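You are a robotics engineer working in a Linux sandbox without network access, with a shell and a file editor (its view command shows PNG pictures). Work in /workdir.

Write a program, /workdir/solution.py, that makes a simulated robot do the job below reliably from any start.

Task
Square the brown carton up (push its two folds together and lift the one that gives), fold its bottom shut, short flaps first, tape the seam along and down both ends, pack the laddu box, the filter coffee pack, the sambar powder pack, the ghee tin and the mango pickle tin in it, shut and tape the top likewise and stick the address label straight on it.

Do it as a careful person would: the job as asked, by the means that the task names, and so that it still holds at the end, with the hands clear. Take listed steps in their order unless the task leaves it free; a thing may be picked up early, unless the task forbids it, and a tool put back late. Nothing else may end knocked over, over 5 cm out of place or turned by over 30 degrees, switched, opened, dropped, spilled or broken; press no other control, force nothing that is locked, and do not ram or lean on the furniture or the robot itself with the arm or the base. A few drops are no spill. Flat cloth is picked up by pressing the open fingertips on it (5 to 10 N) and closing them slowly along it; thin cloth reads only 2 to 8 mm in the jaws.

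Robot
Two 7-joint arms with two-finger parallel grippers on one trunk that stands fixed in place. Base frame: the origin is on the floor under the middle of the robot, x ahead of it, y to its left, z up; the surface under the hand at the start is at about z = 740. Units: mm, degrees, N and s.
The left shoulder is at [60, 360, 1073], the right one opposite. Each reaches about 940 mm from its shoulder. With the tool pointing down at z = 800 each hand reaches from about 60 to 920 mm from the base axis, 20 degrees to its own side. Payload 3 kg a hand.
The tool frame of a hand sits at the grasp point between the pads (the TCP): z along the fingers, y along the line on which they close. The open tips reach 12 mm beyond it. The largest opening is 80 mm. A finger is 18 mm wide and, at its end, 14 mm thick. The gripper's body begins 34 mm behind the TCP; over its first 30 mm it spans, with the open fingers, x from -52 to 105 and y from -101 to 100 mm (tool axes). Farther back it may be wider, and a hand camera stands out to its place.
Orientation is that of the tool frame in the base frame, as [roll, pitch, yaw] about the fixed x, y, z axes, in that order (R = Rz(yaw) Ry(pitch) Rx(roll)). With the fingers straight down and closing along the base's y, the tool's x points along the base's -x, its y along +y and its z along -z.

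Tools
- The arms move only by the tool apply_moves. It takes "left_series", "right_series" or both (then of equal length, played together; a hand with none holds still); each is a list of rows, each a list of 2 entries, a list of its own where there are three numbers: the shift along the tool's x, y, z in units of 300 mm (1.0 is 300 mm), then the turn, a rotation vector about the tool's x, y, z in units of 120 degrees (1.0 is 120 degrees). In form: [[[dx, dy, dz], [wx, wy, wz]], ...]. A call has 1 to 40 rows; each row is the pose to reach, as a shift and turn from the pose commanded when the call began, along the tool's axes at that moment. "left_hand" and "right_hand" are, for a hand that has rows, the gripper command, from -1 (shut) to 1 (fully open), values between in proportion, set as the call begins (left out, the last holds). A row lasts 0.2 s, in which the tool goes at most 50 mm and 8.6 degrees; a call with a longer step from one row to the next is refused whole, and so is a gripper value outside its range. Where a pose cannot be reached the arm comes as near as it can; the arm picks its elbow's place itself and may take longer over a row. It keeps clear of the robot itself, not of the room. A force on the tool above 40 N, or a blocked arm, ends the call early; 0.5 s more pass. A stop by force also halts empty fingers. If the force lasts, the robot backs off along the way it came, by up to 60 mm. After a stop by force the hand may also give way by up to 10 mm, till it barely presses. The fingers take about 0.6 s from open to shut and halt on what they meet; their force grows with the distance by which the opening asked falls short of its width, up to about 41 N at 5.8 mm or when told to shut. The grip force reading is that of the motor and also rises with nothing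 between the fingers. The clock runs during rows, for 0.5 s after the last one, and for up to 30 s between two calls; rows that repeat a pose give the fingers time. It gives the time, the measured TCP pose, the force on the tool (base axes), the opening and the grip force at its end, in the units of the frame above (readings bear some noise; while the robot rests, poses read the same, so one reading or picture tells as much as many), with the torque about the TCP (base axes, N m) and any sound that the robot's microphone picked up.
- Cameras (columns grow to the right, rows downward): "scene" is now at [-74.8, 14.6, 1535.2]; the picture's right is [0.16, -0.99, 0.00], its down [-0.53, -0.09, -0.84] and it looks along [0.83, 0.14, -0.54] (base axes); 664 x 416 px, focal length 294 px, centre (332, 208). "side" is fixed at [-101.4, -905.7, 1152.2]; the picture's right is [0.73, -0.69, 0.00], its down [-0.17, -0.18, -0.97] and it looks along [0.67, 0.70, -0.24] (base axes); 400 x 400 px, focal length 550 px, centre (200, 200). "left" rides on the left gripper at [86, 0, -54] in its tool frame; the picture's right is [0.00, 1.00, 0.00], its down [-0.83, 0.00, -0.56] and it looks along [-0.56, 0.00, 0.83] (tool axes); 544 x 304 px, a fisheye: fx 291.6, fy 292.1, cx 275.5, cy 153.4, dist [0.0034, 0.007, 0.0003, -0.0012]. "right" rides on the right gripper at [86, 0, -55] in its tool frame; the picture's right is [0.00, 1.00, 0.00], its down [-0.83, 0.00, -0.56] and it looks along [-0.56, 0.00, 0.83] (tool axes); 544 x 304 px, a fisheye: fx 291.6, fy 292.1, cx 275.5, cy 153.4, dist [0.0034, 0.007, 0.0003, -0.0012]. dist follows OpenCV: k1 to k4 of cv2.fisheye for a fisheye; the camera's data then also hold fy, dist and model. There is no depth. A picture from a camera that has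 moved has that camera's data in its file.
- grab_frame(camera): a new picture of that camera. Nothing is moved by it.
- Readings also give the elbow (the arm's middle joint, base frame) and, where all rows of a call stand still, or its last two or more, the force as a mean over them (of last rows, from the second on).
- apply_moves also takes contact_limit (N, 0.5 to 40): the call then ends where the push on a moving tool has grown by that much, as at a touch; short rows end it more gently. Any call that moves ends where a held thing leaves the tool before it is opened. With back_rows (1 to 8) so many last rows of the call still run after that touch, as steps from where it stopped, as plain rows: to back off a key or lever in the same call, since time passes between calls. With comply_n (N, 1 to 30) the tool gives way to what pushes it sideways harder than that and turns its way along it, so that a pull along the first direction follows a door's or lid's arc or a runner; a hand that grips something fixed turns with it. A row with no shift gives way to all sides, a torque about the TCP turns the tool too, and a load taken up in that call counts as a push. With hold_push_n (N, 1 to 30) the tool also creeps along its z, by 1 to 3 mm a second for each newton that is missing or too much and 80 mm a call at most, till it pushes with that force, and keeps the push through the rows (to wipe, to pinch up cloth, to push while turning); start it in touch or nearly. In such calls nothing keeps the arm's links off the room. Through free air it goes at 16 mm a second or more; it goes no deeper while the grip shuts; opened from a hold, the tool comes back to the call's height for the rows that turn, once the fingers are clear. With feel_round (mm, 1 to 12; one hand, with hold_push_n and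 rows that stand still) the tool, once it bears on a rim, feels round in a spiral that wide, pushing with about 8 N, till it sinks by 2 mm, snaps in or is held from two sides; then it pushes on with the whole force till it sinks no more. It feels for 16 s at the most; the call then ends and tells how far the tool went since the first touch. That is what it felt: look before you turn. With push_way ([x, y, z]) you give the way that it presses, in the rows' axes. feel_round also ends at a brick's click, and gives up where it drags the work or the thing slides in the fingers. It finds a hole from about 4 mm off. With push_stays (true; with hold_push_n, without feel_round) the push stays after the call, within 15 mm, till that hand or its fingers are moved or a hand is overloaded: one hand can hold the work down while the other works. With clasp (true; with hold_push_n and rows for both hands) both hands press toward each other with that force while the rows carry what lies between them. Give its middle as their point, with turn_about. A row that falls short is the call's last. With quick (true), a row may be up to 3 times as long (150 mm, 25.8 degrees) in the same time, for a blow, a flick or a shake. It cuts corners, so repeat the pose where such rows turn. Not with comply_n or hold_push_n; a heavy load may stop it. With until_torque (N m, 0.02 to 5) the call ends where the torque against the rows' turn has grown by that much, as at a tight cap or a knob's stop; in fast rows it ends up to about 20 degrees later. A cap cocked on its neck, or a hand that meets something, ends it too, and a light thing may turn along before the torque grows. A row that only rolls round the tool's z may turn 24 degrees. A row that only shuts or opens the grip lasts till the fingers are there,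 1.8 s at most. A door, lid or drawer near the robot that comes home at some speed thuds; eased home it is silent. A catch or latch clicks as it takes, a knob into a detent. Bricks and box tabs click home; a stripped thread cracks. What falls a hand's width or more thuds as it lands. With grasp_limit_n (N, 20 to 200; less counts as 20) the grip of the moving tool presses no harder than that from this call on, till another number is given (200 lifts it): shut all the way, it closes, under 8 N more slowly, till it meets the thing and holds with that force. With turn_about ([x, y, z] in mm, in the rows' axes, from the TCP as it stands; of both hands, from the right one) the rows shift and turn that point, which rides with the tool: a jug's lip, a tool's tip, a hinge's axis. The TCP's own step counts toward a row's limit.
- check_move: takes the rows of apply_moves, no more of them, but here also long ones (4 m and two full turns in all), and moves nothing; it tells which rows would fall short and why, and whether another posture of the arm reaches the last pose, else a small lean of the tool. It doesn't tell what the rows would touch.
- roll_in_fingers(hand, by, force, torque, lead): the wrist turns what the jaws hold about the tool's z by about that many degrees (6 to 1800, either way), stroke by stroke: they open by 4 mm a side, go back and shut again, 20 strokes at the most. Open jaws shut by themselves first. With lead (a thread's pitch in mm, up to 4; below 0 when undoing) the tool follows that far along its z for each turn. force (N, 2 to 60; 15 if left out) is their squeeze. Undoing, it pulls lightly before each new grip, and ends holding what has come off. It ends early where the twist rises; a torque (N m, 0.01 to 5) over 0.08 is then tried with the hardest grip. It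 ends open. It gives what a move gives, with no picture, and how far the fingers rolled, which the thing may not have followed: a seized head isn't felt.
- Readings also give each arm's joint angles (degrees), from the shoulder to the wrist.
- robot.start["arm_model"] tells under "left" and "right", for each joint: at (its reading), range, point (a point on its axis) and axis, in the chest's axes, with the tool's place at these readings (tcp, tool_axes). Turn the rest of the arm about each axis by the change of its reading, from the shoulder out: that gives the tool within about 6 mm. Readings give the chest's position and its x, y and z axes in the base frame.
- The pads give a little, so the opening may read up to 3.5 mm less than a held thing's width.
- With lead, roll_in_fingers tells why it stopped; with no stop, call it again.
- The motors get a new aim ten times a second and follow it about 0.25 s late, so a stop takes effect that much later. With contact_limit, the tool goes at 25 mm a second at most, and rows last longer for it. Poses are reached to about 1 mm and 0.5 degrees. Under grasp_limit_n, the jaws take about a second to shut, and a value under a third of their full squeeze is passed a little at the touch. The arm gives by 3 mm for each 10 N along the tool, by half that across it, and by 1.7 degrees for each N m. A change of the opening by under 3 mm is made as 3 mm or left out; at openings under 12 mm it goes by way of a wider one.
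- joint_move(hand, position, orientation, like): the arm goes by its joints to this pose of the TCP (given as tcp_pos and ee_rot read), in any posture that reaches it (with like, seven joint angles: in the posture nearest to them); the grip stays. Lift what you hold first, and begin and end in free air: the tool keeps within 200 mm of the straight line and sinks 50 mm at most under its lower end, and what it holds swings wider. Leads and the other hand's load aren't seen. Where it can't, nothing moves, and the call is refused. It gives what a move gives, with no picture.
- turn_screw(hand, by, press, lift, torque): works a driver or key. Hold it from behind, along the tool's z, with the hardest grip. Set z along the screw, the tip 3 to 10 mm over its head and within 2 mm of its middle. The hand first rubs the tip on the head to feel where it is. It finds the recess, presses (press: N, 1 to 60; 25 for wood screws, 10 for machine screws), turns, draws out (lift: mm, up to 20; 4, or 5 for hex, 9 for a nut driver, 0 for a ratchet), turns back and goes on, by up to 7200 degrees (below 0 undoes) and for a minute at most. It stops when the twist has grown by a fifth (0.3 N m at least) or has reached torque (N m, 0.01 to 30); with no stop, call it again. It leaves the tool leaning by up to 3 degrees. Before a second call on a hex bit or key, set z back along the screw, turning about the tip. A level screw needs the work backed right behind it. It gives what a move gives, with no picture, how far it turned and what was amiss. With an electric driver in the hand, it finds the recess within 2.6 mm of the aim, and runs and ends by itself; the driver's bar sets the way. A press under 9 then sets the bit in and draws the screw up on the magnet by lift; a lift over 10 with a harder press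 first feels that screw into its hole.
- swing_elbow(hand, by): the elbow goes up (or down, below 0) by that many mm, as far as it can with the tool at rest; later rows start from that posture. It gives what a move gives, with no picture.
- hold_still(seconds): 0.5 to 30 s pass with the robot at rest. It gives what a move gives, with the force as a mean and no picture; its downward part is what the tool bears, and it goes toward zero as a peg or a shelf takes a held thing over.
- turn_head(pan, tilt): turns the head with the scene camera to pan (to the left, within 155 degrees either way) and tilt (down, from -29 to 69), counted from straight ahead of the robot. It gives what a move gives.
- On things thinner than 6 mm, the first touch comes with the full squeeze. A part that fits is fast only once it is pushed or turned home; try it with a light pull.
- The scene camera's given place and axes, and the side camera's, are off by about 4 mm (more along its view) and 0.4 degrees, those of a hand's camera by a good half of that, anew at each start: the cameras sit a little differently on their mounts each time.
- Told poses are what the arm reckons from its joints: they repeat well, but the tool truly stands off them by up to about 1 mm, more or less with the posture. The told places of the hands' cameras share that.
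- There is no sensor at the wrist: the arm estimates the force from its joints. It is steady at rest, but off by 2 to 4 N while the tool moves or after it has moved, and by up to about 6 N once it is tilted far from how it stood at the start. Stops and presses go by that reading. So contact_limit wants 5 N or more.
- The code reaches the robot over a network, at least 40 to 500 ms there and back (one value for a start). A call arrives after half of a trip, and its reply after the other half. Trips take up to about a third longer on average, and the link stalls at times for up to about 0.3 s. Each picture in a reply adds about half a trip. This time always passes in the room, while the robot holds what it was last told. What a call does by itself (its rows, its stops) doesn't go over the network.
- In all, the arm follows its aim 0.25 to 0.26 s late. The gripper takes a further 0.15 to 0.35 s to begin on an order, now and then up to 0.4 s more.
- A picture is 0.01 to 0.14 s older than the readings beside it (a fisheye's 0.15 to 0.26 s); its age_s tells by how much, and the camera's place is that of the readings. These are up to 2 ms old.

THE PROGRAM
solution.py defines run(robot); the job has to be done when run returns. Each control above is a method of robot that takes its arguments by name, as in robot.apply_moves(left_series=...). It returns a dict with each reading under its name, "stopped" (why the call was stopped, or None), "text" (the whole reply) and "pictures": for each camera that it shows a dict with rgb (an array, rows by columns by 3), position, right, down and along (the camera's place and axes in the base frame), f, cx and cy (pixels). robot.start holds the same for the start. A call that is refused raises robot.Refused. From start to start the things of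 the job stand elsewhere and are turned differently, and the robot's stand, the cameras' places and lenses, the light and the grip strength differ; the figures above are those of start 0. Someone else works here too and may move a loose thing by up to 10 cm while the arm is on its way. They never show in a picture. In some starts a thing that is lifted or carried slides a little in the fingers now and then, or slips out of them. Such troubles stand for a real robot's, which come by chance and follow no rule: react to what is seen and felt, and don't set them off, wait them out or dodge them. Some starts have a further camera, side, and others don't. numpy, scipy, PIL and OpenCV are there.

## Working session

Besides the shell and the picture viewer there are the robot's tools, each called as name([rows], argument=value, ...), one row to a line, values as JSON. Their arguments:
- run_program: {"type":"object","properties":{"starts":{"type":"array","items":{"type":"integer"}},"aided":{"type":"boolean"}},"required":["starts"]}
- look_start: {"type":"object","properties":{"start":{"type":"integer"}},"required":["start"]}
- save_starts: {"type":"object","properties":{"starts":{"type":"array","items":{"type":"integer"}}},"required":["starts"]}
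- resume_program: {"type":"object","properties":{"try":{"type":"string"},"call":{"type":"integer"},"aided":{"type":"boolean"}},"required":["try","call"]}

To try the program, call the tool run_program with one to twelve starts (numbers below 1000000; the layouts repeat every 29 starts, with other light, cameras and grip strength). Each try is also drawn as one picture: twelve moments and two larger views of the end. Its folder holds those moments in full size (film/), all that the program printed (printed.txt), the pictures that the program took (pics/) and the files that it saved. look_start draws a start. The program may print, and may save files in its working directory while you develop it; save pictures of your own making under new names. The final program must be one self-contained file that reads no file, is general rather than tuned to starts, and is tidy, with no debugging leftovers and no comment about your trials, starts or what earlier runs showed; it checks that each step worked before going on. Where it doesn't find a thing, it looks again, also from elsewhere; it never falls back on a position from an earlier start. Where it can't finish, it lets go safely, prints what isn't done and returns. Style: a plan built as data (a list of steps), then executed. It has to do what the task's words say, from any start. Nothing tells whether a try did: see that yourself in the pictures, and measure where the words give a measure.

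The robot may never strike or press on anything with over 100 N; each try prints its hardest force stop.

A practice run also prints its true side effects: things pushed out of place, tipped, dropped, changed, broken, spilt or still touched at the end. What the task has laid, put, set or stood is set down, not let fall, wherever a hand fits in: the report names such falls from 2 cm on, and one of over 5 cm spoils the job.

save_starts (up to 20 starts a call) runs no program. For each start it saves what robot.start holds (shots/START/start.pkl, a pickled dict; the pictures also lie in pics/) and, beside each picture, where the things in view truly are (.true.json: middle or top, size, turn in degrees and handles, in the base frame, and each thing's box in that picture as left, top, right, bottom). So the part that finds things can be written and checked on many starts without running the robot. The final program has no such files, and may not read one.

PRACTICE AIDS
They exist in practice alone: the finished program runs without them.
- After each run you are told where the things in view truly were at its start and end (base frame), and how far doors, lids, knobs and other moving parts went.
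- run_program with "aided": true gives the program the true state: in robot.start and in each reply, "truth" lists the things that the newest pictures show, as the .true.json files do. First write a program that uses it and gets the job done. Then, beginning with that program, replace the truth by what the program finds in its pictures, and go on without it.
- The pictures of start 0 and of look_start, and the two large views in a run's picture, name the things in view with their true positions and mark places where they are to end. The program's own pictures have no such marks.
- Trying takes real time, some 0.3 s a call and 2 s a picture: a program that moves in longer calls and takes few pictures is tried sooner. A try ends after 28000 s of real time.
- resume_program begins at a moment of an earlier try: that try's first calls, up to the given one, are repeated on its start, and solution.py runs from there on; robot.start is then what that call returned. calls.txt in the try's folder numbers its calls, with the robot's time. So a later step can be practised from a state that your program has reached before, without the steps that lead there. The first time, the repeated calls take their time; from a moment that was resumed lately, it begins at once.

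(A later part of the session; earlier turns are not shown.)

```bash
cd /workdir; ls; wc -l src/*.py; cat mk.sh; cat dev/cfg.json
```

```text
__pycache__
dev
dr.sh
dr2.sh
drops.sh
lg.sh
lq.sh
mid.sh
mk.sh
pics
pl.sh
res.sh
runs
shots
show.sh
solution.py
src
start0
tools
v
  116 src/a_geometry.py
  191 src/b_vision.py
  101 src/c_things.py
  184 src/d_body.py
   88 src/e_looking.py
  137 src/f_carton.py
  200 src/g_flaps.py
  271 src/h_tape.py
  232 src/i_goods.py
   90 src/j_label.py
   87 src/z_plan.py
 1697 total
#!/bin/bash
# mk.sh [experiment] : solution.py = src + shim + runner or experiment
cd /workdir; cat src/[a-z]_*.py dev/shim.py dev/${1:-runner}.py > solution.py; python3 -m py_compile solution.py
{}
```

```bash
cd /workdir; cat src/h_tape.py
```

```text
# ---------------------------------------------------------------------- tape

GUN_LEAN = rot(Y, -18.5)  # the handle then rests against the hand, so that the gun cannot sag
GUN_GRIP = Pose(vec(0, 0, 29), DOWN @ GUN_LEAN)
OFF_THE_ROLL = GUN_GRIP.inverse() @ GUN_GRIP.moved(-12, 0, 5)
AGAINST_THE_ROLL = GUN_GRIP.inverse() @ GUN_GRIP.moved(x=9)
ROLLER = vec(-173, -33, 0)
TAIL = 45
BRACING = rot(Y, 3) @ rot(X, -7) @ rot(Z, -55) @ DOWN
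ROLL_TOPS = {TAPE_GUN: (71, 26, 52), FLIPPED_GUN: (69, -26, 56), GUN_ON_BUTT: (71, 0, 111), GUN_ON_NOSE: (71, 0, 111)}
BUTT, HANGING = -97, 282  # where the gun's butt is gripped, and how far its nose then hangs down


def rolling(y, height, pitch):
    """The right hand's pose for the gun's roller at y along the seam, the gun pitch degrees below level."""
    turn = axes(X, vec(0, cos(pitch), sin(pitch)))
    return Pose(vec(0, y, height) - turn @ ROLLER, turn @ GUN_LEAN)


def roll(body, rim, *steps, **options):
    body.move(right=[rim @ rolling(*step) for step in steps], **options)


def upending(job):
    """Poses that stand the gun on its nose, low over the bare table to the right of the label's feeder."""
    place = spot(720, job.places["address label"].p[1] - 280)
    heading = reach_of("right", place)[1]
    return [Pose(place.p + Z * (20 + 29 * cos(pitch) + 185 * sin(pitch)),
                 rot(Z, heading + 2 * pitch) @ rot(Y, pitch) @ GUN_GRIP.R) for pitch in range(0, 76, 15)]


def sight_gun(job, shape):
    def views(gun):
        return {"right": viewing(gun.at(vec(10, 10, 30)), 290 + 130 * (shape is GUN_ON_NOSE), wrap(gun.yaw, 180))}

    return sight(job, "tape gun", shape, views).frame


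def grips_gun_at_roll(body):
    """Whether the handle reaches back under the hand's camera, as it does when gripped next to the roll."""
    share = RED.share(cv2.cvtColor(body.picture("right").rgb[:20], cv2.COLOR_RGB2HSV)).mean()
    note('handle', share)
    return share > 0.2


def take_gun(job):
    """Slide the open jaws along the handle until they push the roll, so that the grip is always the same."""
    body = job.body
    grip = sight_gun(job, TAPE_GUN) @ GUN_GRIP
    behind = grip @ OFF_THE_ROLL
    body.move(right=[behind.moved(z=115), behind.moved(z=30)], jaws=50)
    if body.move(right=behind, mm=10, contact_limit=10):
        raise Trouble("the hand has landed on the tape gun")
    snug = grip @ AGAINST_THE_ROLL
    body.move(right=[grip.moved(z=5), grip, snug], mm=3)
    body.grip("right", 0, hold=5, grasp_limit_n=200)
    if not 18 < body.width("right") < 26 or not grips_gun_at_roll(body):
        raise Trouble("the tape gun is not gripped next to its roll")
    job.holding["right"] = Held("tape gun", body.width("right"), job.dropped.pop("tape gun", grip))
    body.move(right=snug.moved(z=25), mm=20)


def lay_gun_down(job, place, turn):
    """The gun hangs by its butt: stand its nose on the table, tip it back hub up and slide it to its place."""
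    body = job.body
    arc = [place @ Pose(rot(Y, pitch) @ vec(-HANGING, 0, 29), rot(Y, -20 - pitch / 5) @ turn) for pitch in range(90, 29, -10)]
    end = place @ Pose(vec(BUTT, 0, 33), rot(Y, -10) @ turn)
    body.move(right=[arc[0].level(body.aim["right"].p[2]), arc[0].moved(z=20)], mm=20, deg=6)
    body.move(right=arc + [end.moved(z=20)], mm=10)
    body.move(right=end, mm=5, contact_limit=8)
    if body.width("right") > 28:  # held across its thicker way, it now stands on its edge
        end = place @ Pose(vec(BUTT, -15, 70), rot(X, 45) @ rot(Y, -10) @ turn)
        body.move(right=end, deg=5)
    body.grip("right", 62)
    body.move(right=[end.moved(*-60 * end.R[:, 2]), place @ Pose(vec(BUTT, 0, 280), turn)])
    job.places["tape gun"] = place


def hang_gun_back(job, place, hub_behind=False):
    """Lift the gun by its butt, carry it round the carton's front, turn it as it hangs and lay it in its place."""
    body, start = job.body, job.body.aim["right"]
    height = TABLE + HANGING + 50

    def within(reach, frame):
        distance, bearing = reach_of("right", frame)
        return frame.level(height).p - max(0, distance - reach) * rot(Z, bearing) @ X

    heading = min(150, wrap((start @ spot(0, 0, 90, 0)).yaw - 170) + 80)
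    upright = rot(Z, heading) @ DOWN
    way = [Pose(within(720, start), start.R).level(max(height, start.p[2]))]
    if job.places["carton"].local(start.p)[1] > -150:
        way += [Pose(vec(490, *way[0].p[1:]), upright), Pose(vec(490, -430, height), upright)]
    roomy = within(660, spot(place.p[0], min(place.p[1], job.places["carton"].p[1] - 370)))
    body.move(right=way + [Pose(roomy, upright)], mm=15, deg=6)
    if hub_behind:  # the wrist does not quite make the half turn
        place = spot(*place.p[:2], min(place.yaw, -15))
    turn = rot(Z, 180 * hub_behind) @ DOWN
    body.move(right=[Pose(roomy, rot(Z, yaw) @ rot(Y, 20) @ turn) for yaw in np.linspace(heading - 180 * hub_behind, place.yaw, 4)])
    lay_gun_down(job, place, turn)


def return_gun(job, clearance=UPTURNED_RIM + FLAP + 30):
    """Carry the gun back over the carton and lay it in its place."""
    body, grip = job.body, job.holding["right"].origin

    def crossing(y):
        pose = job.places["carton"] @ rolling(y, clearance, 85)
        return Pose(pose.p, rot(Z, np.interp(y, (-200, 100), (-35, 0))) @ pose.R)

    way = [pose for pose in upending(job)[::-1] if pose.R[2, 0] < body.aim["right"].R[2, 0] - 0.1]
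    if body.aim["right"].R[0, 2] > 0.9:
        body.move(right=crossing(min(230, job.places["carton"].local(body.aim["right"].p)[1])))
        way = [crossing(-200)] + upending(job)[::-1]
    if not grips_gun_at_roll(body):
        job.dropped["tape gun"] = job.holding.pop("right").origin
        hang_gun_back(job, grip @ GUN_GRIP.inverse())
        return
    body.move(right=way + [grip.moved(z=20)])
    body.move(right=grip.moved(z=-3), mm=4, contact_limit=8)
    body.grip("right", 50)
    del job.holding["right"]
    job.places["tape gun"] = grip @ GUN_GRIP.inverse()
    body.move(right=[grip.moved(z=5), grip @ OFF_THE_ROLL, (grip @ OFF_THE_ROLL).moved(z=250)])


def swing_handle_out(job, gun):
    """Hook the gun's handle with shut fingers and swing it away from the carton."""
    body, floor = job.body, job.places["carton"]
    side = int(np.sign(floor.local(gun.p)[1]))
    inward = -side * np.sign((gun.R[:, 1] @ floor.R[:, 1]))
    start, end = (floor.local(gun.at(vec(x, y * inward, 33))) for x, y in ((-75, 33), (-55, -60)))
    start[1] = side * max(side * start[1], HALF_LENGTH + 35)
    turn = rot(X, -side * 10) @ rot(Z, -side * 90) @ DOWN
    hand, other = HANDS[::side]
    hooked, drawn = floor @ Pose(start, turn), floor @ Pose(end, turn)
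    body.move(**{other: HOME[other].moved(y=-200 * side)})
    body.move(**{hand: [hooked.level(1020), hooked.moved(z=40)]}, jaws=0)
    body.move(**{hand: hooked}, mm=10, contact_limit=8)
    body.move(**{hand: drawn.level(body.aim[hand].p[2])}, mm=10)
    body.move(**{hand: drawn.level(1020)})
    body.move(**{hand: HOME[hand]}, jaws=80)


def grip_butt(job):
    """Grip the gun's butt lightly, so that the gun can swing in the fingers; tells whether the hand got there."""
    body, shape = job.body, job.shapes["tape gun"]
    body.move(left=ASIDE)
    gun = sight_gun(job, shape)
    ends = gun.at(shape.parts()[0][1]).reshape(2, 4, 3).mean(1)
    upright = Pose(ends[0] + 20 * unit(ends[1] - ends[0]), rot(Z, wrap(gun.yaw, 180)) @ DOWN)
    butt = min((upright @ Pose(0 * Z, rot(Y, lean)) for lean in (0, 10, -10, 20, -20)), key=lambda pose: overreach("right", pose))
    if overreach("right", butt):
        drag_nearer(body, "right", gun.at(ROLL_TOPS[shape]), min(130, overreach("right", upright) + 25))
        return False
    if (np.abs(job.places["carton"].local(butt.at(HAND_OUTLINE))) < (85, 120, 220)).all(1).any():
        swing_handle_out(job, gun)
        return False
    body.move(right=[drawn_in("right", butt.level(1040)), butt.moved(z=45)], jaws=62)
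    if body.move(right=butt, mm=10, contact_limit=10):
        raise Trouble("the hand does not get to the tape gun's butt")
    body.grip("right", 0, hold=6, grasp_limit_n=20)
    if not 18 < body.width("right") < 38:
        raise Trouble("the tape gun's butt is not in the jaws")
    return True


def fetch_gun(job, carton):
    """Get the gun that has slipped to lie hub up near its place."""
    place = job.dropped["tape gun"] @ GUN_GRIP.inverse()
    for _ in range(6):
        search_table(job, {"tape gun": list(ROLL_TOPS)})
        gun, shape = job.places["tape gun"], job.shapes["tape gun"]
        x, y, _ = place.local(gun.p)
        if (shape is TAPE_GUN and abs(x) < 90 and -130 < y < 30 and place.gap(gun)[1] < 45
                and not overreach("right", gun @ GUN_GRIP @ AGAINST_THE_ROLL)):
            return
        sight_carton(job, carton)
        if grip_butt(job):
            nose_to_robot = abs(wrap(job.places["tape gun"].yaw)) > 90
            hang_gun_back(job, place, hub_behind=nose_to_robot != (shape is FLIPPED_GUN))
    raise Trouble("the tape gun does not come to lie at its place")


def roll_on_wall(body, rim, side, start, pitch):
    """Set the roller on an end wall and roll a first stretch, pressing harder until tape is heard to run."""
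    end = start + 20 * np.sign(-25 - start)
    for depth in range(116, 103, -4):
        roll(body, rim, (side * depth, start, pitch), mm=3)
        roll(body, rim, (side * depth, end, pitch), mm=3)
        if body.heard("rip"):
            return side * depth
        roll(body, rim, (side * 135, end, pitch), (side * 135, start, pitch), mm=10)
    raise Trouble("the tape does not take on the end wall")


def shows_tape(pictures, points):
    """Whether a strip that differs from the card on both its sides covers these points, given as rows across it."""
    contrasts = []
    for picture in pictures:
        colours, seen = picture.sample(points, cv2.blur(picture.rgb, (3, 3)))
        logs = np.log(colours + 0.01)
        card = (logs[:, 0] + logs[:, 3]) / 2
        contrasts.append(np.linalg.norm(logs[:, 1:3] - card[:, None], axis=2).min(1) * seen.all(1))
    note('tape', (np.max(contrasts, 0) * 100).astype(int))
    return np.sum(np.max(contrasts, 0) < 0.07) <= 1


def bare_stretches(job, shape, height):
    """Look at the seam from above and at each end wall from its side."""
    body = job.body
    found = sight_carton(job, shape)
    rim = found.frame.moved(z=height)
    across = vec(-45, -9, 9, 45)[:, None] * X
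    body.move(**{hand: viewing(rim.at(vec(0, 114 * side, -50)), 200, rim.yaw - 90 * side, 56)
                 for hand, side in zip(HANDS, (1, -1))}, jaws=80)
    stretches = {"seam": (found.pictures, block((0,), range(-104, 105, 8), (2,))),
                 **{hand + " end": ([body.picture(hand)], block((0,), (114 * side,), range(-10, -35, -4)))
                    for hand, side in zip(HANDS, (1, -1))}}
    body.move(**HOME)
    return [name for name, (pictures, line) in stretches.items() if not shows_tape(pictures, rim.at(line[:, None] + across))]


def lay_tape(job, shape, height):
    """While the left hand holds the carton: roll tape up the right end, along the seam and down the left end."""
    body = job.body
    rim = sight_carton(job, shape, ["right"]).frame.moved(z=height)
    take_gun(job)

    body.move(right=upending(job))
    roll(body, rim, (-165, -TAIL, 85), (-140, -TAIL, 85), mm=15, deg=6)
    if not grips_gun_at_roll(body):
        raise Trouble("the tape gun has slid in the fingers")
    wall = roll_on_wall(body, rim, -1, -TAIL, 85)
    over_the_edge = [(wall + y, z, 85) for y, z in ((0, 2), (-2, 13), (5, 20), (16, 19), (19, 11))]
    roll(body, rim, *over_the_edge, (-60, 9, 85), mm=5)
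    body.move(left=rim @ holding_down(0, 50, 20), mm=5)
    body.move(left=[rim @ holding_down(0, 90, 60), rim @ holding_down(0, 300, 100), ASIDE], mm=25)
    roll(body, rim, (-20, 9, 70), (20, 9, 55), (60, 9, 45), (105, 9, 45), mm=6, deg=3)
    roll(body, rim, (112, 12, 45), (134, 12, 35), (134, -8, 16), mm=5, deg=3)

    brace = Pose(rim.at(vec(0, 64, 6)), BRACING)
    around = [Pose(vec(560, 400, 1230), BRACING), Pose(vec(600, 30, 1200), BRACING), brace.moved(z=90)]
    try:
        body.move(left=around + [brace.moved(z=28)], right=body.aim["right"], jaws=0)
        body.move(left=brace, right=body.aim["right"], mm=4)
        wall = roll_on_wall(body, rim, 1, -8, 16)
        roll(body, rim, (wall, -TAIL, 16), (135, -TAIL, 16), mm=4)
    finally:
        body.move(left=around[::-1])

    roll(body, rim, *[(y, -TAIL, pitch) for y, pitch in ((140, 40), (150, 55), (165, 70), (180, 85), (230, 85))], mm=10)


def tape_seam(job, shape, height, place):
    """Tape the seam unless that is done, see that the gun is back at its place, and check the tape."""
    if "tape gun" in job.dropped:
        fetch_gun(job, shape)
    if height not in job.taped:
        if job.body.aim["left"].p[2] > TABLE + height + 60:
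            hold_flaps_again(job, shape, height, place)
        lay_tape(job, shape, height)
        job.taped.add(height)
        return_gun(job, height + 45)
    if "tape gun" in job.dropped:
        take_gun(job)
        return_gun(job)
    job.body.go_home()
    if bare := bare_stretches(job, shape, height):
        job.taped.remove(height)
        raise Trouble("there is no tape on the " + " or the ".join(bare))
```

```bash
cd /workdir; cat src/a_geometry.py src/b_vision.py src/c_things.py
```

```text
"""Square a flat carton up, tape its bottom, pack it, tape its top and label it.

Lengths are in mm, angles in degrees. PLAN, near the end, lists the steps.
"""
from contextlib import suppress
from typing import NamedTuple

import cv2
import numpy as np
from scipy.optimize import minimize
from scipy.spatial.transform import Rotation

# ------------------------------------------------------------------ geometry

X, Y, Z = np.eye(3)
HANDS = ("left", "right")
TABLE = 740.0


class Trouble(Exception):
    """A step did not do what it should."""


class Lost(Trouble):
    """A thing is not where it was last seen."""

    def __init__(self, name, shape):
        super().__init__(f"the {name} is not to be seen at its place")
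        self.sought = {name: [shape]}


def vec(*values):
    return np.array(values, float)


def unit(v):
    return np.asarray(v, float) / np.linalg.norm(v)


def sin(degrees):
    return np.sin(np.radians(degrees))


def cos(degrees):
    return np.cos(np.radians(degrees))


def wrap(degrees, period=360):
    return (degrees + period / 2) % period - period / 2


def rot(axis, degrees):
    return Rotation.from_rotvec(unit(axis) * np.radians(degrees)).as_matrix()


def axes(z, x):
    """The orientation with this z axis and about this x axis."""
    z = unit(z)
    x = unit(x - np.dot(x, z) * z)
    return np.column_stack([x, np.cross(z, x), z])


def turn_between(a, b):
    """The rotation vector, in degrees and in the axes of a, that leads from a to b."""
    return np.degrees(Rotation.from_matrix(a.T @ b).as_rotvec())


class Pose(NamedTuple):
    p: np.ndarray
    R: np.ndarray

    def __matmul__(self, other):
        return Pose(self.at(other.p), self.R @ other.R)

    def at(self, points):
        return self.p + np.asarray(points, float) @ self.R.T

    def local(self, points):
        return (np.asarray(points, float) - self.p) @ self.R

    def inverse(self):
        return Pose(-self.p @ self.R, self.R.T)

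    def moved(self, x=0, y=0, z=0):
        return Pose(self.p + vec(x, y, z), self.R)

    def level(self, z):
        return Pose(vec(self.p[0], self.p[1], z), self.R)

    def towards(self, other, share):
        turn = np.radians(turn_between(self.R, other.R)) * share
        return Pose(self.p + (other.p - self.p) * share, self.R @ Rotation.from_rotvec(turn).as_matrix())

    def gap(self, other):
        return np.linalg.norm(self.p - other.p), np.linalg.norm(turn_between(self.R, other.R))

    @property
    def yaw(self):
        return np.degrees(np.arctan2(self.R[1, 0], self.R[0, 0]))


def spot(x, y, yaw=0, z=TABLE):
    """An upright frame, by default on the table."""
    return Pose(vec(x, y, z), rot(Z, yaw))


def block(xs, ys, zs):
    return np.array([(x, y, z) for x in xs for y in ys for z in zs], float)


def drum(x, y, radius, zs):
    return np.array([(x + radius * cos(a), y + radius * sin(a), z) for a in range(0, 360, 15) for z in zs])


DOWN = axes(-Z, -X)  # the fingers down, the hand's camera toward the robot
CAMERA_FAR = axes(-Z, X)

# -------------------------------------------------------------------- vision


def ramp(value, low, high):
    return np.clip((value - low) / (high - low), 0, 1)


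class Colour(NamedTuple):
    """A range of hues with a least saturation; with white, very bright grey counts too."""
    hues: tuple
    saturation: float
    white: float = 0.0

    def share(self, hsv):
        hue, saturation, value = cv2.split(hsv)
        low, high = self.hues
        inside = (high - low) / 2 - np.abs(wrap(hue - (low + high) / 2))
        tinted = ramp(inside, -4, 4) * ramp(saturation / self.saturation, 0.5, 1.5) * ramp(value, 0.12, 0.25)
        return np.maximum(tinted, self.white * ramp(value, 1.4, 2.0) * ramp(saturation, 0.4, 0.25))


CARD = Colour((25, 38), 0.2)
RED = Colour((-9, 9), 0.15)
ROLL = Colour((-9, 36), 0.2)
PAPER = Colour((0, -20), 1.0, white=1.0)


class Picture:
    """A camera's picture, scaled so that the table is grey with a brightness of 1."""

    def __init__(self, data, hidden=(), grey=None):
        self.eye = np.array(data["position"], float)
        self.axes = np.array([data["right"], data["down"], data["along"]], float)
        self.focal = vec(data["f"], data.get("fy", data["f"]))
        self.middle = vec(data["cx"], data["cy"])
        self.dist = data["dist"] if data.get("model") == "fisheye" else None
        rgb = np.asarray(data["rgb"], np.float32)
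        self.clear = np.ones(rgb.shape[:2], np.uint8)
        for solid in hidden:
            if ((solid - self.eye) @ self.axes[2]).min() > 0:
                cv2.fillConvexPoly(self.clear, cv2.convexHull(self.project(solid).astype(np.int32)), 0)
        self.grey = self.table_colour(rgb) if grey is None else grey
        self.rgb = rgb / self.grey

    def project(self, points):
        local = (points - self.eye) @ self.axes.T
        radius = np.hypot(local[..., 0], local[..., 1]) + 1e-9
        angle = np.arctan2(radius, local[..., 2])
        if self.dist is None:
            stretch = np.tan(np.minimum(angle, 1.5))
        else:
            stretch = angle * np.polyval([*self.dist[::-1], 1], angle ** 2)
        return self.middle + self.focal * local[..., :2] * (stretch / radius)[..., None]

    def sample(self, points, image=None):
        """The colours at a grid of points, and which of the points are in view."""
        pixels = self.project(points).astype(np.float32)
        colours = cv2.remap(self.rgb if image is None else image, pixels, None, cv2.INTER_LINEAR)
        return colours, cv2.remap(self.clear.astype(np.float32), pixels, None, cv2.INTER_LINEAR) > 0.99

    def table_colour(self, rgb):
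        colours, seen = self.sample(block(range(580, 1000, 6), range(-600, 300, 6), [TABLE])[None], rgb)
        logs = np.log(colours[seen] + 1)
        tints = logs - logs.mean(1, keepdims=True)
        alike = np.ones(len(logs), bool)
        for width in (0.2, 0.1, 0.06):
            alike = np.linalg.norm(tints - np.median(tints[alike], 0), axis=1) < width
        return np.exp(np.median(tints[alike], 0) + np.median(logs[alike])).astype(np.float32)


class Overhead:
    """A picture cast on a level plane: a square map about a centre, step mm to the pixel."""

    def __init__(self, picture, centre, reach, step):
        self.eye, self.step = picture.eye, step
        self.corner = centre - vec(reach, reach, 0)
        ticks = np.arange(0, 2 * reach, step)
        self.points = self.corner + np.dstack([*np.meshgrid(ticks, ticks), np.zeros((len(ticks),) * 2)])
        rgb, self.seen = picture.sample(self.points)
        self.hsv = cv2.cvtColor(rgb, cv2.COLOR_RGB2HSV)

    def outline(self, solids):
        """The mask of the pixels that these convex solids cover."""
        mask = np.zeros(self.seen.shape, np.uint8)
        for solid in solids:
            rays = solid - self.eye
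            cast = self.eye + rays * ((self.corner[2] - self.eye[2]) / np.minimum(rays[:, 2:], -20))
            pixels = np.round((cast - self.corner)[:, :2] / self.step * 16).astype(np.int32)
            cv2.fillConvexPoly(mask, cv2.convexHull(pixels), 1, shift=4)
        return mask


class Shape(NamedTuple):
    """How a thing looks: parts(*joints) lists its convex solids, each with its colour."""
    parts: object
    reach: float
    height: float
    least_match: float
    joints: tuple = ()
    symmetry: float = 180


class Sighting(NamedTuple):
    frame: Pose
    joints: tuple
    match: float
    seen: float
    pictures: list


def climb(score, start, steps):
    """Maximise score, starting anew with ever smaller steps."""
    best = np.array(start, float)
    for size in (1, -0.4, 0.15):
        simplex = np.vstack([np.zeros(len(best)), np.eye(len(best)) * size])
        options = {"initial_simplex": simplex, "xatol": abs(size) / 12, "fatol": np.inf}
        best = best + steps * minimize(lambda shift: -score(best + steps * shift), simplex[0],
                                       method="Nelder-Mead", options=options).x
    return best


def fit(pictures, shape, guess, margin=40, step=1.0):
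    """Slide, turn and bend the shape from a guess until its outline best covers its colours."""
    centre = guess.at(vec(0, 0, shape.height))
    maps = [Overhead(picture, centre, shape.reach + margin, step) for picture in pictures]
    colours = {colour for colour, _ in shape.parts(*shape.joints)}
    print_size = np.ones((2 * round(2 / step) + 1,) * 2)
    evidence = [(view, colour, (2 * cv2.morphologyEx(colour.share(view.hsv), cv2.MORPH_CLOSE, print_size) - 1) * view.seen)
                for view in maps for colour in colours]

    def masks(values):
        frame, parts = spot(*values[:3], guess.p[2]), shape.parts(*values[3:])
        for view, colour, votes in evidence:
            yield view, votes, view.outline([frame.at(solid) for own, solid in parts if own == colour])

    def score(values):
        return sum(float(votes[mask > 0].sum()) for _, votes, mask in masks(values))

    stride = 8 * step
    values = climb(score, [*guess.p[:2], guess.yaw, *shape.joints],
                   vec(stride, stride, min(8, 60 * stride / shape.reach), *[12] * len(shape.joints)))
    inner, outer, seen = [], [], []
    blur, band = (np.ones((2 * round(width / step) + 1,) * 2, np.uint8) for width in (4, 11))
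    for view, votes, mask in masks(values):
        inner.append(votes[(mask > 0) & view.seen])
        outer.append(votes[(cv2.dilate(mask, band) > cv2.dilate(mask, blur)) & view.seen])
        seen.append(len(inner[-1]) / max(1, mask.sum()))
    inner, outer = np.concatenate(inner), np.concatenate(outer)
    match = (inner.mean() - outer.mean()) / 2 if len(inner) and len(outer) else 0.0
    seen = np.reshape(seen, (len(maps), -1)).min(1).max()
    return Sighting(spot(*values[:3], guess.p[2]), tuple(values[3:]), match, seen, pictures)


def patches(picture, shape):
    """Frames on the table under the patches of the shape's first colour, the largest first."""
    colour, solid = shape.parts(*shape.joints)[0]
    one_way = shape.symmetry == 360
    view = Overhead(picture, vec(780, -150, TABLE + shape.height), 680, 2.0)
    on_table = view.seen & (np.abs(view.points[..., 0] - 770) < 260)
    share = (colour if colour == PAPER else colour._replace(white=0)).share(view.hsv)
    mask = cv2.morphologyEx(((share > 0.5) & on_table).astype(np.uint8), cv2.MORPH_CLOSE, np.ones((3, 3)))
    mask = cv2.morphologyEx(mask, cv2.MORPH_OPEN, np.ones((4, 4)))
    contours = cv2.findContours(mask, cv2.RETR_EXTERNAL, cv2.CHAIN_APPROX_SIMPLE)[0]
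    found = []
    for contour in sorted(contours, key=cv2.contourArea, reverse=True):
        middle, _, yaw = cv2.minAreaRect(contour)
        if 0.04 < cv2.contourArea(contour) * (view.step / shape.reach) ** 2 < 5:
            found.append([spot(*(view.corner[:2] + vec(*middle) * view.step), yaw + turn)
                          @ spot(-solid[:, 0].mean() * one_way, 0, 0, 0) for turn in range(0, 180 + 180 * one_way, 90)])
    return sum(found[:4], [])


def recognise(pictures, shape, guess=None):
    """The sighting of the shape near the guess, or else anywhere on the table; None if there is none."""
    fine = float(np.clip(shape.reach / 200, 0.5, 1))

    def best_of(seeds):
        rough = [fit(pictures, shape, seed, 110, 3 * fine) for seed in seeds]
        if rough:
            best = max(rough, key=lambda found: found.match * min(1, found.seen / 0.8))
            found = fit(pictures, shape._replace(joints=best.joints), best.frame, 30, fine)
            if found.match > shape.least_match and found.seen > 0.5:
                return found._replace(frame=spot(*found.frame.p[:2], wrap(found.frame.yaw, shape.symmetry),
                                                 found.frame.p[2]))
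        return None

    if guess is not None and (found := best_of([guess])):
        if np.linalg.norm(found.frame.p - guess.p) < 30 and abs(wrap(found.frame.yaw - guess.yaw, shape.symmetry)) < 20:
            return found
    return best_of([guess] * (guess is not None) + [seed for picture in pictures for seed in patches(picture, shape)])

# -------------------------------------------------------------------- things
# A carton's frame has x across it, away from the robot, and y along its seam.

HALF_WIDTH, HALF_LENGTH, FLAP = 77, 112, 75
UPRIGHT_RIM, UPTURNED_RIM = 103.0, 176.5
FEEDER_HEIGHT = 75


class Good(NamedTuple):
    """A thing to pack, its place in the carton, and how the hand leans and slants to get it there."""
    name: str
    size: tuple
    colour: Colour
    place: tuple
    lean: float
    slant: float
    lift: float

    @property
    def round(self):
        return self.size[0] == self.size[1]

    @property
    def shape(self):
        length, width, height = self.size
        solid = (drum(0, 0, width / 2, (0, height)) if self.round
                 else block((-length / 2, length / 2), (-width / 2, width / 2), (0, height)))
        return Shape(lambda: [(self.colour, solid)], length / 2 + 20, height, 0.6, symmetry=15 if self.round else 180)


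GOODS = (
    Good("laddu box", (110, 55, 35), Colour((-32, -7), 0.15, 0.8), (6, -43, 0), 20, 20, 6),
    Good("filter coffee pack", (90, 50, 36), Colour((115, 170), 0.09, 0.8), (6, 38, 0), 20, -16, 8),
    Good("sambar powder pack", (85, 50, 30), Colour((7, 26), 0.2, 0.8), (6, 38, 36), 17, -12, 2),
    Good("ghee tin", (54, 54, 40), Colour((35, 58), 0.2, 1.0), (-24, -43, 35), 5, 8, 2),
    Good("mango pickle tin", (54, 54, 40), Colour((-8, 9), 0.15, 1.0), (34, -43, 35), 25, 10, 4),
)


def flat_parts():
    return [(CARD, block((-125.5, 125.5), (-185, 185), (0, 9)))]


def tube_parts(skew):
    """The squared carton on its side, its top skew mm to the left of its bottom."""
    return [(CARD, np.vstack([block((-125.5, 125.5), (-113, 113), (0,)),
                              block((-125.5, 125.5), (skew - 113, skew + 113), (156,))]))]


def carton_parts(rim, near=None, far=None, right=None, left=None):
    """The standing carton, shut or with its upper flaps leaning outward by these angles."""
    if near is None:
        return [(CARD, block((-79, 79), (-114, 114), (0, rim + 2)))]
    solids = [block((-79, 79), (-114, 114), (0, rim))] * (rim == UPRIGHT_RIM)
    for side, long, short in ((-1, near, right), (1, far, left)):
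        solids += [vec(side * HALF_WIDTH, 0, 0) + block((-2, 2), (-112, 112), (0, rim)),
                   vec(0, side * HALF_LENGTH, 0) + block((-77, 77), (-2, 2), (0, rim - 4)),
                   vec(side * HALF_WIDTH, 0, rim) + block((-2, 2), (-110, 110), (0, FLAP)) @ rot(Y, side * long).T,
                   vec(0, side * HALF_LENGTH, rim - 4) + block((-73, 73), (-2, 2), (0, FLAP)) @ rot(X, -side * short).T]
    return [(CARD, solid) for solid in solids]


def gun_parts():
    """The tape gun on its side: handle, roll and hub, about the place where it is gripped."""
    return [(RED, block((-117.5, 12), (-12, 12), (12, 46))),
            (ROLL, drum(71, 26, 55.5, (5.5, 52.5))),
            (RED, drum(71, 26, 36, (52,)))]


def flipped_gun_parts():
    """The tape gun on its other side: its grey plate hides all but the handle and a segment of the roll."""
    roll = drum(69, -26, 55.5, (50,))
    return [(RED, block((-117.5, -9), (-12, 12), (10, 34))), (ROLL, roll[roll[:, 1] < -39])]


def gun_on_edge(pitch):
    """The tape gun standing on its roll, its nose pitch degrees below level."""
    turn = rot(Y, pitch) @ rot(X, -90)
    stance = Pose(vec(71, 0, 55.5) - turn @ vec(71, 26, 29), turn)
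    parts = gun_parts()[:2] + [(ROLL, np.vstack([drum(178, -33, 13, (5, 53)), drum(71, 26, 13, (5, 53))]))]
    return Shape(lambda: [(colour, stance.at(solid)) for colour, solid in parts], 150, 40, 0.5, symmetry=360)


def label_shape(height):
    return Shape(lambda: [(PAPER, block((-57, 57), (-38, 38), (height,)))], 70, height, 0.4)


FLAT = Shape(flat_parts, 230, 9, 0.68)
TUBE = Shape(tube_parts, 200, 156, 0.7, joints=(0,))
UPTURNED_OPEN = Shape(lambda: carton_parts(UPTURNED_RIM, 0, 0, 0, 0), 220, UPTURNED_RIM + FLAP, 0.55)
UPTURNED_HALF_SHUT = Shape(lambda: carton_parts(UPTURNED_RIM, 0, 0, -90, -90), 220, UPTURNED_RIM, 0.5)
UPTURNED_SHUT = Shape(lambda: carton_parts(UPTURNED_RIM), 200, UPTURNED_RIM, 0.6)
UPRIGHT_OPEN = Shape(lambda: carton_parts(UPRIGHT_RIM, 0, 0, 0, 0), 200, UPRIGHT_RIM + FLAP, 0.55)
UPRIGHT_SPREAD = Shape(lambda *flaps: carton_parts(UPRIGHT_RIM, *flaps), 220, UPRIGHT_RIM + 40, 0.45, (50,) * 4)
UPRIGHT_SHUT = Shape(lambda: carton_parts(UPRIGHT_RIM), 180, UPRIGHT_RIM, 0.6)
TAPE_GUN = Shape(gun_parts, 150, 40, 0.76, symmetry=360)
FLIPPED_GUN = Shape(flipped_gun_parts, 150, 40, 0.6, symmetry=360)
GUN_ON_BUTT, GUN_ON_NOSE = gun_on_edge(-21.3), gun_on_edge(41)
LABEL = label_shape(FEEDER_HEIGHT)
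STUCK_LABEL = label_shape(UPRIGHT_RIM + 2)
```

```bash
cd /workdir; cat src/d_body.py src/e_looking.py src/z_plan.py
```

```text
# --------------------------------------------------------------------- robot

HOME = {"left": Pose(vec(600, 130, 1150), DOWN), "right": Pose(vec(600, -340, 1150), DOWN)}
ASIDE = Pose(vec(600, 480, 1150), DOWN)
HOME_JOINTS = {"left": [20, 4, 3, 101, 0, 74, 23], "right": [2, -4, 0, 111, 0, 72, 2]}
SHOULDER = {"left": vec(60, 360, 1073), "right": vec(60, -360, 1073)}
CAMERA_PLACE = vec(86, 0, -54.5)
HAND_SOLIDS = [block((-33, 33), (-106, 106), (-30, -110)), block((-56, 104), (-22, 22), (-30, -90)),
               drum(0, 0, 52, (-100, -200))]
HAND_OUTLINE = np.vstack([block((-33, 33), np.linspace(-106, 106, 9), (-34,)), block((-56, 70, 104), (-22, 22), (-34,))])


class Body:
    """The robot, moved along poses that are given in the base frame."""

    def __init__(self, robot):
        self.robot = robot
        self.reply = robot.start
        self.aim = {hand: self.pose(hand) for hand in HANDS}
        self.grey = {}

    def pose(self, hand):
        turn = Rotation.from_euler("xyz", self.reply[hand + "_ee_rot"], degrees=True)
        return Pose(vec(*self.reply[hand + "_tcp_pos"]), turn.as_matrix())

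    def force(self, hand):
        return vec(*self.reply[hand + "_force"])

    def width(self, hand):
        return self.reply[hand + "_grip_width"]

    def heard(self, sound):
        return any(line.startswith("heard") and sound in line for line in self.reply["text"].splitlines())

    def move(self, left=None, right=None, jaws=None, mm=40, deg=8, hold=0, **options):
        """Take each hand through its pose or list of poses, by at most mm and deg a row.

        jaws is the opening of the hands that move, or one for each by name.
        Tells whether a contact_limit was met; any other stop is trouble.
        """
        ways = {hand: [self.aim[hand]] + (way if isinstance(way, list) else [way])
                for hand, way in zip(HANDS, (left, right)) if way is not None}
        legs = max(len(way) for way in ways.values())
        ways = {hand: way + way[-1:] * (legs - len(way)) for hand, way in ways.items()}
        rows = []
        for leg in range(1, legs):
            gaps = np.array([way[leg - 1].gap(way[leg]) for way in ways.values()])
            count = max(1, int(np.ceil((gaps / (mm, deg)).max() - 1e-6)))
            rows += [{hand: way[leg - 1].towards(way[leg], (i + 1) / count) for hand, way in ways.items()}
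                     for i in range(count)]
        rows += rows[-1:] * hold
        if jaws is not None:
            openings = jaws if isinstance(jaws, dict) else dict.fromkeys(ways, jaws)
            options.update({hand + "_hand": float(opening) / 40 - 1 for hand, opening in openings.items()})
        for first in range(0, len(rows), 40):
            if self.play(rows[first:first + 40], options):
                return True
        return False

    def play(self, rows, options):
        series = {}
        for hand in rows[0]:
            origin = self.aim[hand]
            series[hand + "_series"] = [[(origin.local(row[hand].p) / 300).tolist(),
                                         (turn_between(origin.R, row[hand].R) / 120).tolist()] for row in rows]
        self.reply = self.robot.apply_moves(**series, **options)
        self.aim.update(rows[-1])
        stopped = self.reply["stopped"]
        short = [hand for hand in rows[0] if max(np.divide(self.aim[hand].gap(self.pose(hand)), (25, 12))) > 1]
        if stopped or short:
            self.aim = {hand: self.pose(hand) for hand in HANDS}
        if stopped and "contact_limit" not in options:
            raise Trouble(f"the arm stopped: {stopped}")
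        if short and not stopped:
            raise Trouble(f"the {short[0]} hand fell short of its pose")
        return bool(stopped)

    def move_both(self, frame, pairs, **options):
        """Take both hands through pairs of poses that are given in a frame."""
        return self.move(*([frame @ pair[i] for pair in pairs] for i in (0, 1)), **options)

    def grip(self, hand, opening, hold=3, **options):
        self.move(**{hand: self.aim[hand]}, jaws=opening, hold=hold, **options)

    def drag(self, hand, pose, *shifts):
        """Lower the fingertips on a thing at about this pose, press, slide it by level shifts and rise."""
        self.move(**{hand: pose.moved(z=-4)}, mm=5, contact_limit=6)
        pose = self.aim[hand]
        with suppress(Trouble):
            self.move(**{hand: [pose] * 3 + [pose.moved(*shift) for shift in shifts]}, mm=8,
                      hold_push_n=10, push_way=(-pose.R[2]).tolist())
        self.aim[hand] = self.pose(hand)
        self.move(**{hand: [self.aim[hand].moved(z=40), aloft(hand, self.aim[hand])]}, mm=25)
        self.take_stock(hand)

    def take_stock(self, hand):
        """With the hand in free air: a stop or a hard push may have shifted the pose that the robot counts from."""
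        if max(np.divide(self.aim[hand].gap(self.pose(hand)), (3, 1.2))) > 1:
            self.aim[hand] = self.pose(hand)

    def go_home(self, *hands):
        """Bring raised hands to their rest and their usual posture, first the one that reaches farther across."""
        for hand in sorted(hands or HANDS, key=lambda hand: (self.aim[hand].p - HOME[hand].p)[1] / SHOULDER[hand][1]):
            euler = Rotation.from_matrix(HOME[hand].R).as_euler("xyz", degrees=True)
            self.reply = self.robot.joint_move(hand=hand, position=HOME[hand].p.tolist(),
                                               orientation=euler.tolist(), like=HOME_JOINTS[hand])
            self.aim[hand] = HOME[hand]
            if self.reply["stopped"]:
                self.aim[hand] = self.pose(hand)
                raise Trouble(f"the arm stopped: {self.reply['stopped']}")

    def picture(self, camera, hidden=()):
        """A new picture in which both hands and these solids are masked out."""
        data = self.robot.grab_frame(camera=camera)["pictures"][camera]
        hidden = list(hidden)
        for hand in HANDS:
            half = self.width(hand) / 2
            finger = np.vstack([block((-13, 13), (half - 3, half + 18), (-9, 15)),
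                                block((-15, 15), (half + 3, half + 32), (-34,))])
            solids = [finger, finger * (1, -1, 1)] + HAND_SOLIDS * (hand != camera)
            hidden += [self.pose(hand).at(solid) for solid in solids]
        picture = Picture(data, hidden, self.grey.get(camera))
        self.grey[camera] = picture.grey
        return picture


def reach_of(hand, frame):
    """How far a place is from a hand's shoulder, and in which direction."""
    x, y, _ = frame.p - SHOULDER[hand]
    return np.hypot(x, y), np.degrees(np.arctan2(y, x))


def overreach(hand, pose):
    """How far a pose lies beyond the arm's easy reach; the wrist is 207 mm behind the TCP and 88 mm off its axis."""
    x, y, z = pose.local(SHOULDER[hand])
    return max(0, np.hypot(np.hypot(x, y) - 88, z + 207) - 702)


def drawn_in(hand, pose):
    """The pose, moved level toward the shoulder as far as the arm needs."""
    inward = rot(Z, reach_of(hand, pose)[1]) @ -X
    for _ in range(4):
        pose = pose.moved(*overreach(hand, pose) * inward)
    return pose


def leaning_out(hand, pose):
    """The pose with the fingers pointed away from the shoulder as far as the arm needs."""
    hinge = rot(Z, reach_of(hand, pose)[1]) @ -Y
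    return min((Pose(pose.p, rot(hinge, lean) @ pose.R) for lean in range(0, 51, 5)), key=lambda pose: overreach(hand, pose))


def aloft(hand, pose):
    return drawn_in(hand, pose.level(970))


def viewing(target, distance, heading=0, slant=24, bank=0):
    """The pose from which a hand's camera sees the target, slant degrees off the vertical."""
    turn = rot(Z, heading) @ rot(X, bank) @ rot(Y, 30 - slant)
    eye = target + turn @ vec(-sin(30), 0, cos(30)) * distance
    return Pose(eye - turn @ DOWN @ CAMERA_PLACE, turn @ DOWN)


def touching(turn, finger, point, normal):
    """The pose in which the fingertip, at finger along the tool's y, touches a plane at a point."""
    depth = np.abs(turn.T @ normal) @ (9, 7, 7)
    return Pose(point + normal * depth - turn @ vec(0, finger, 5), turn)


def turn_camera_far(body, hand):
    """Roll the hand the way that its wrist allows."""
    if body.aim[hand].R[0, 0] < 0:
        side = 1 if hand == "left" else -1
        body.move(**{hand: Pose(HOME[hand].p + vec(30, 40 * side, -100), rot(Z, -90 * side) @ DOWN)})


def drag_nearer(body, hand, top, distance):
    """Slide a thing toward the shoulder by a point on its top."""
    outward = rot(Z, reach_of(hand, Pose(top, DOWN))[1])
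    pressing = touching(leaning_out(hand, Pose(top, outward @ CAMERA_FAR)).R, 0, top, Z)
    turn_camera_far(body, hand)
    body.move(**{hand: [aloft(hand, pressing), drawn_in(hand, pressing.moved(z=40))]}, jaws=20)
    body.drag(hand, pressing, outward @ X * -distance)

# ------------------------------------------------------------------- looking

FLAT_SPOT = spot(672, -160, -10)
BOTTOM_SPOT = spot(658, -182, -4)
WORK_SPOT = spot(660, -190, -14)
TOP_SPOT = spot(668, -135, -2)
LOOKOUTS = (HOME, {hand: pose.moved(-70, -130, 30) for hand, pose in HOME.items()},
            {hand: pose.moved(70, 110, 0) for hand, pose in HOME.items()})


class Held(NamedTuple):
    """A thing in a hand, its width in the jaws, and the hand's pose that puts it back."""
    name: str
    width: float
    origin: Pose


class Job:
    """The robot and what is known of the work."""

    def __init__(self, robot):
        self.body = Body(robot)
        self.places = {}  # where each thing was last seen
        self.shapes = {}  # and how it looked
        self.holding = {}  # what each hand holds
        self.dropped = {}  # what has slipped out, and where it had been taken from
        self.missed = set()  # the things that the jaws did not get round
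        self.taped = set()  # the heights of the taped seams

    def pictures(self, cameras, sought):
        """New pictures in which to look for things. The gun's hub looks like a tin, so it is masked out."""
        gun = self.places.get("tape gun")
        hidden = [] if gun is None or "tape gun" in sought else [gun.at(solid) for _, solid in gun_parts()]
        return [self.body.picture(camera, hidden) for camera in cameras]


def search_table(job, sought):
    """Find things from above, going on to further lookouts; sought lists by name the shapes that each may show."""
    body, missing = job.body, set(sought)
    body.go_home()
    for lookout in LOOKOUTS:
        body.move(**lookout, jaws=80)
        pictures = job.pictures(HANDS + ("scene",) * (lookout is LOOKOUTS[-1]), sought)
        for name in sorted(missing):
            sightings = [(found, shape) for picture in pictures for shape in sought[name]
                         if (found := recognise([picture], shape))]
            if sightings:
                found, shape = max(sightings, key=lambda pair: pair[0].match * pair[0].seen)
                job.places[name], job.shapes[name] = found.frame, shape
                missing.remove(name)
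        if not missing:
            return
    raise Trouble("cannot find the " + " or the ".join(missing))


def sight(job, name, shape, views):
    """Look at a thing from views(its frame), a pose for each hand by name, following it if it has moved."""
    body = job.body
    for _ in range(4):
        expected = job.places[name]
        poses = {hand: drawn_in(hand, pose) for hand, pose in views(expected).items()}
        body.move(**poses)
        for hand in poses:
            body.take_stock(hand)
        found = recognise(job.pictures(poses, [name]), shape, expected)
        if found is None:
            break
        job.places[name], job.shapes[name] = found.frame, shape
        if np.linalg.norm(found.frame.p - expected.p) < 30:
            return found
    raise Lost(name, shape)


def sight_carton(job, shape, hands=HANDS):
    def views(frame):
        top = frame.at(vec(0, 0, shape.height))
        distance = {FLAT: 380, TUBE: 330}.get(shape, 290)
        bank = 20 * (len(hands) - 1)
        return {hand: viewing(top + 60 * side * Y, distance, 0, 24, -bank * side)
                for hand, side in zip(HANDS, (1, -1)) if hand in hands}

    return sight(job, "carton", shape, views)


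def survey(job):
    search_table(job, {"tape gun": [TAPE_GUN]})
    search_table(job, {"carton": [FLAT], "address label": [LABEL], **{good.name: [good.shape] for good in GOODS}})

# ---------------------------------------------------------------------- plan


class Step(NamedTuple):
    name: str
    action: object
    arguments: tuple = ()
    tries: int = 2


PLAN = [
    Step("find the things", survey),
    Step("clear the work area", clear_work_area, tries=6),
    Step("square the carton up", square_up, tries=3),
    Step("stand the carton bottom up", stand_bottom_up),
    Step("fold the bottom shut", fold_shut, (UPTURNED_OPEN, UPTURNED_RIM, fold_upright_short_flaps)),
    Step("tape the bottom", tape_seam, (UPTURNED_SHUT, UPTURNED_RIM, BOTTOM_SPOT), 6),
    Step("turn the carton upright", turn_upright),
    Step("spread the top flaps", spread_flaps),
    *[Step(f"pack the {good.name}", pack, (good,), 6) for good in GOODS],
    Step("draw the carton to the left", ready_top),
    Step("fold the top shut", fold_shut, (UPRIGHT_SPREAD, UPRIGHT_RIM, fold_spread_short_flaps)),
    Step("tape the top", tape_seam, (UPRIGHT_SHUT, UPRIGHT_RIM, TOP_SPOT), 6),
    Step("stick the label on", stick_label, tries=3),
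    Step("press the label down", press_label),
]


def let_go(job):
    """Back both hands out, put back what they still hold, and bring them to rest."""
    body = job.body
    for hand, held in list(job.holding.items()):
        body.grip(hand, 0, hold=5)
        if abs(body.width(hand) - held.width) > 6:
            job.dropped[held.name] = job.holding.pop(hand).origin
    for hand in HANDS:
        pose = body.pose(hand)
        with suppress(Trouble):
            if hand not in job.holding:
                body.grip(hand, min(80, body.width(hand) + 14))
                if pose.R[2, 2] > -0.7 and pose.p[2] < 1050:
                    body.move(**{hand: pose.moved(*-40 * pose.R[:, 2])}, mm=15)
        with suppress(Trouble):
            rise = 90 if hand in job.holding else max(0, 1050 - body.aim[hand].p[2])
            body.move(**{hand: drawn_in(hand, body.aim[hand].moved(z=rise))}, mm=15)
    if job.holding and "left" not in job.holding:
        body.move(left=Pose(ASIDE.p, body.aim["left"].R))
    for hand, held in list(job.holding.items()):
        if held.name == "tape gun":
            return_gun(job)
        else:
            set_down(job, hand, held.origin)
    body.go_home()


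def carry_out(job, step):
    """Try a step until it works, letting go after each failure and searching for what is lost."""
    troubles = Trouble, job.body.robot.Refused
    sought = {}
    for _ in range(step.tries):
        try:
            if sought:
                search_table(job, sought)
            step.action(job, *step.arguments)
            return True
        except troubles as trouble:
            print(f"Trouble in '{step.name}': {trouble}")
            sought = getattr(trouble, "sought", {})
        for _ in range(3):
            try:
                let_go(job)
                break
            except troubles as trouble:
                print(f"Trouble in letting go: {trouble}")
        else:
            break
    return False


def run(robot):
    job = Job(robot)
    for index, step in enumerate(PLAN):
        if not carry_out(job, step):
            print("Not done: " + "; ".join(left.name for left in PLAN[index:]))
            return
    print("The carton is packed, taped and labelled.")
```

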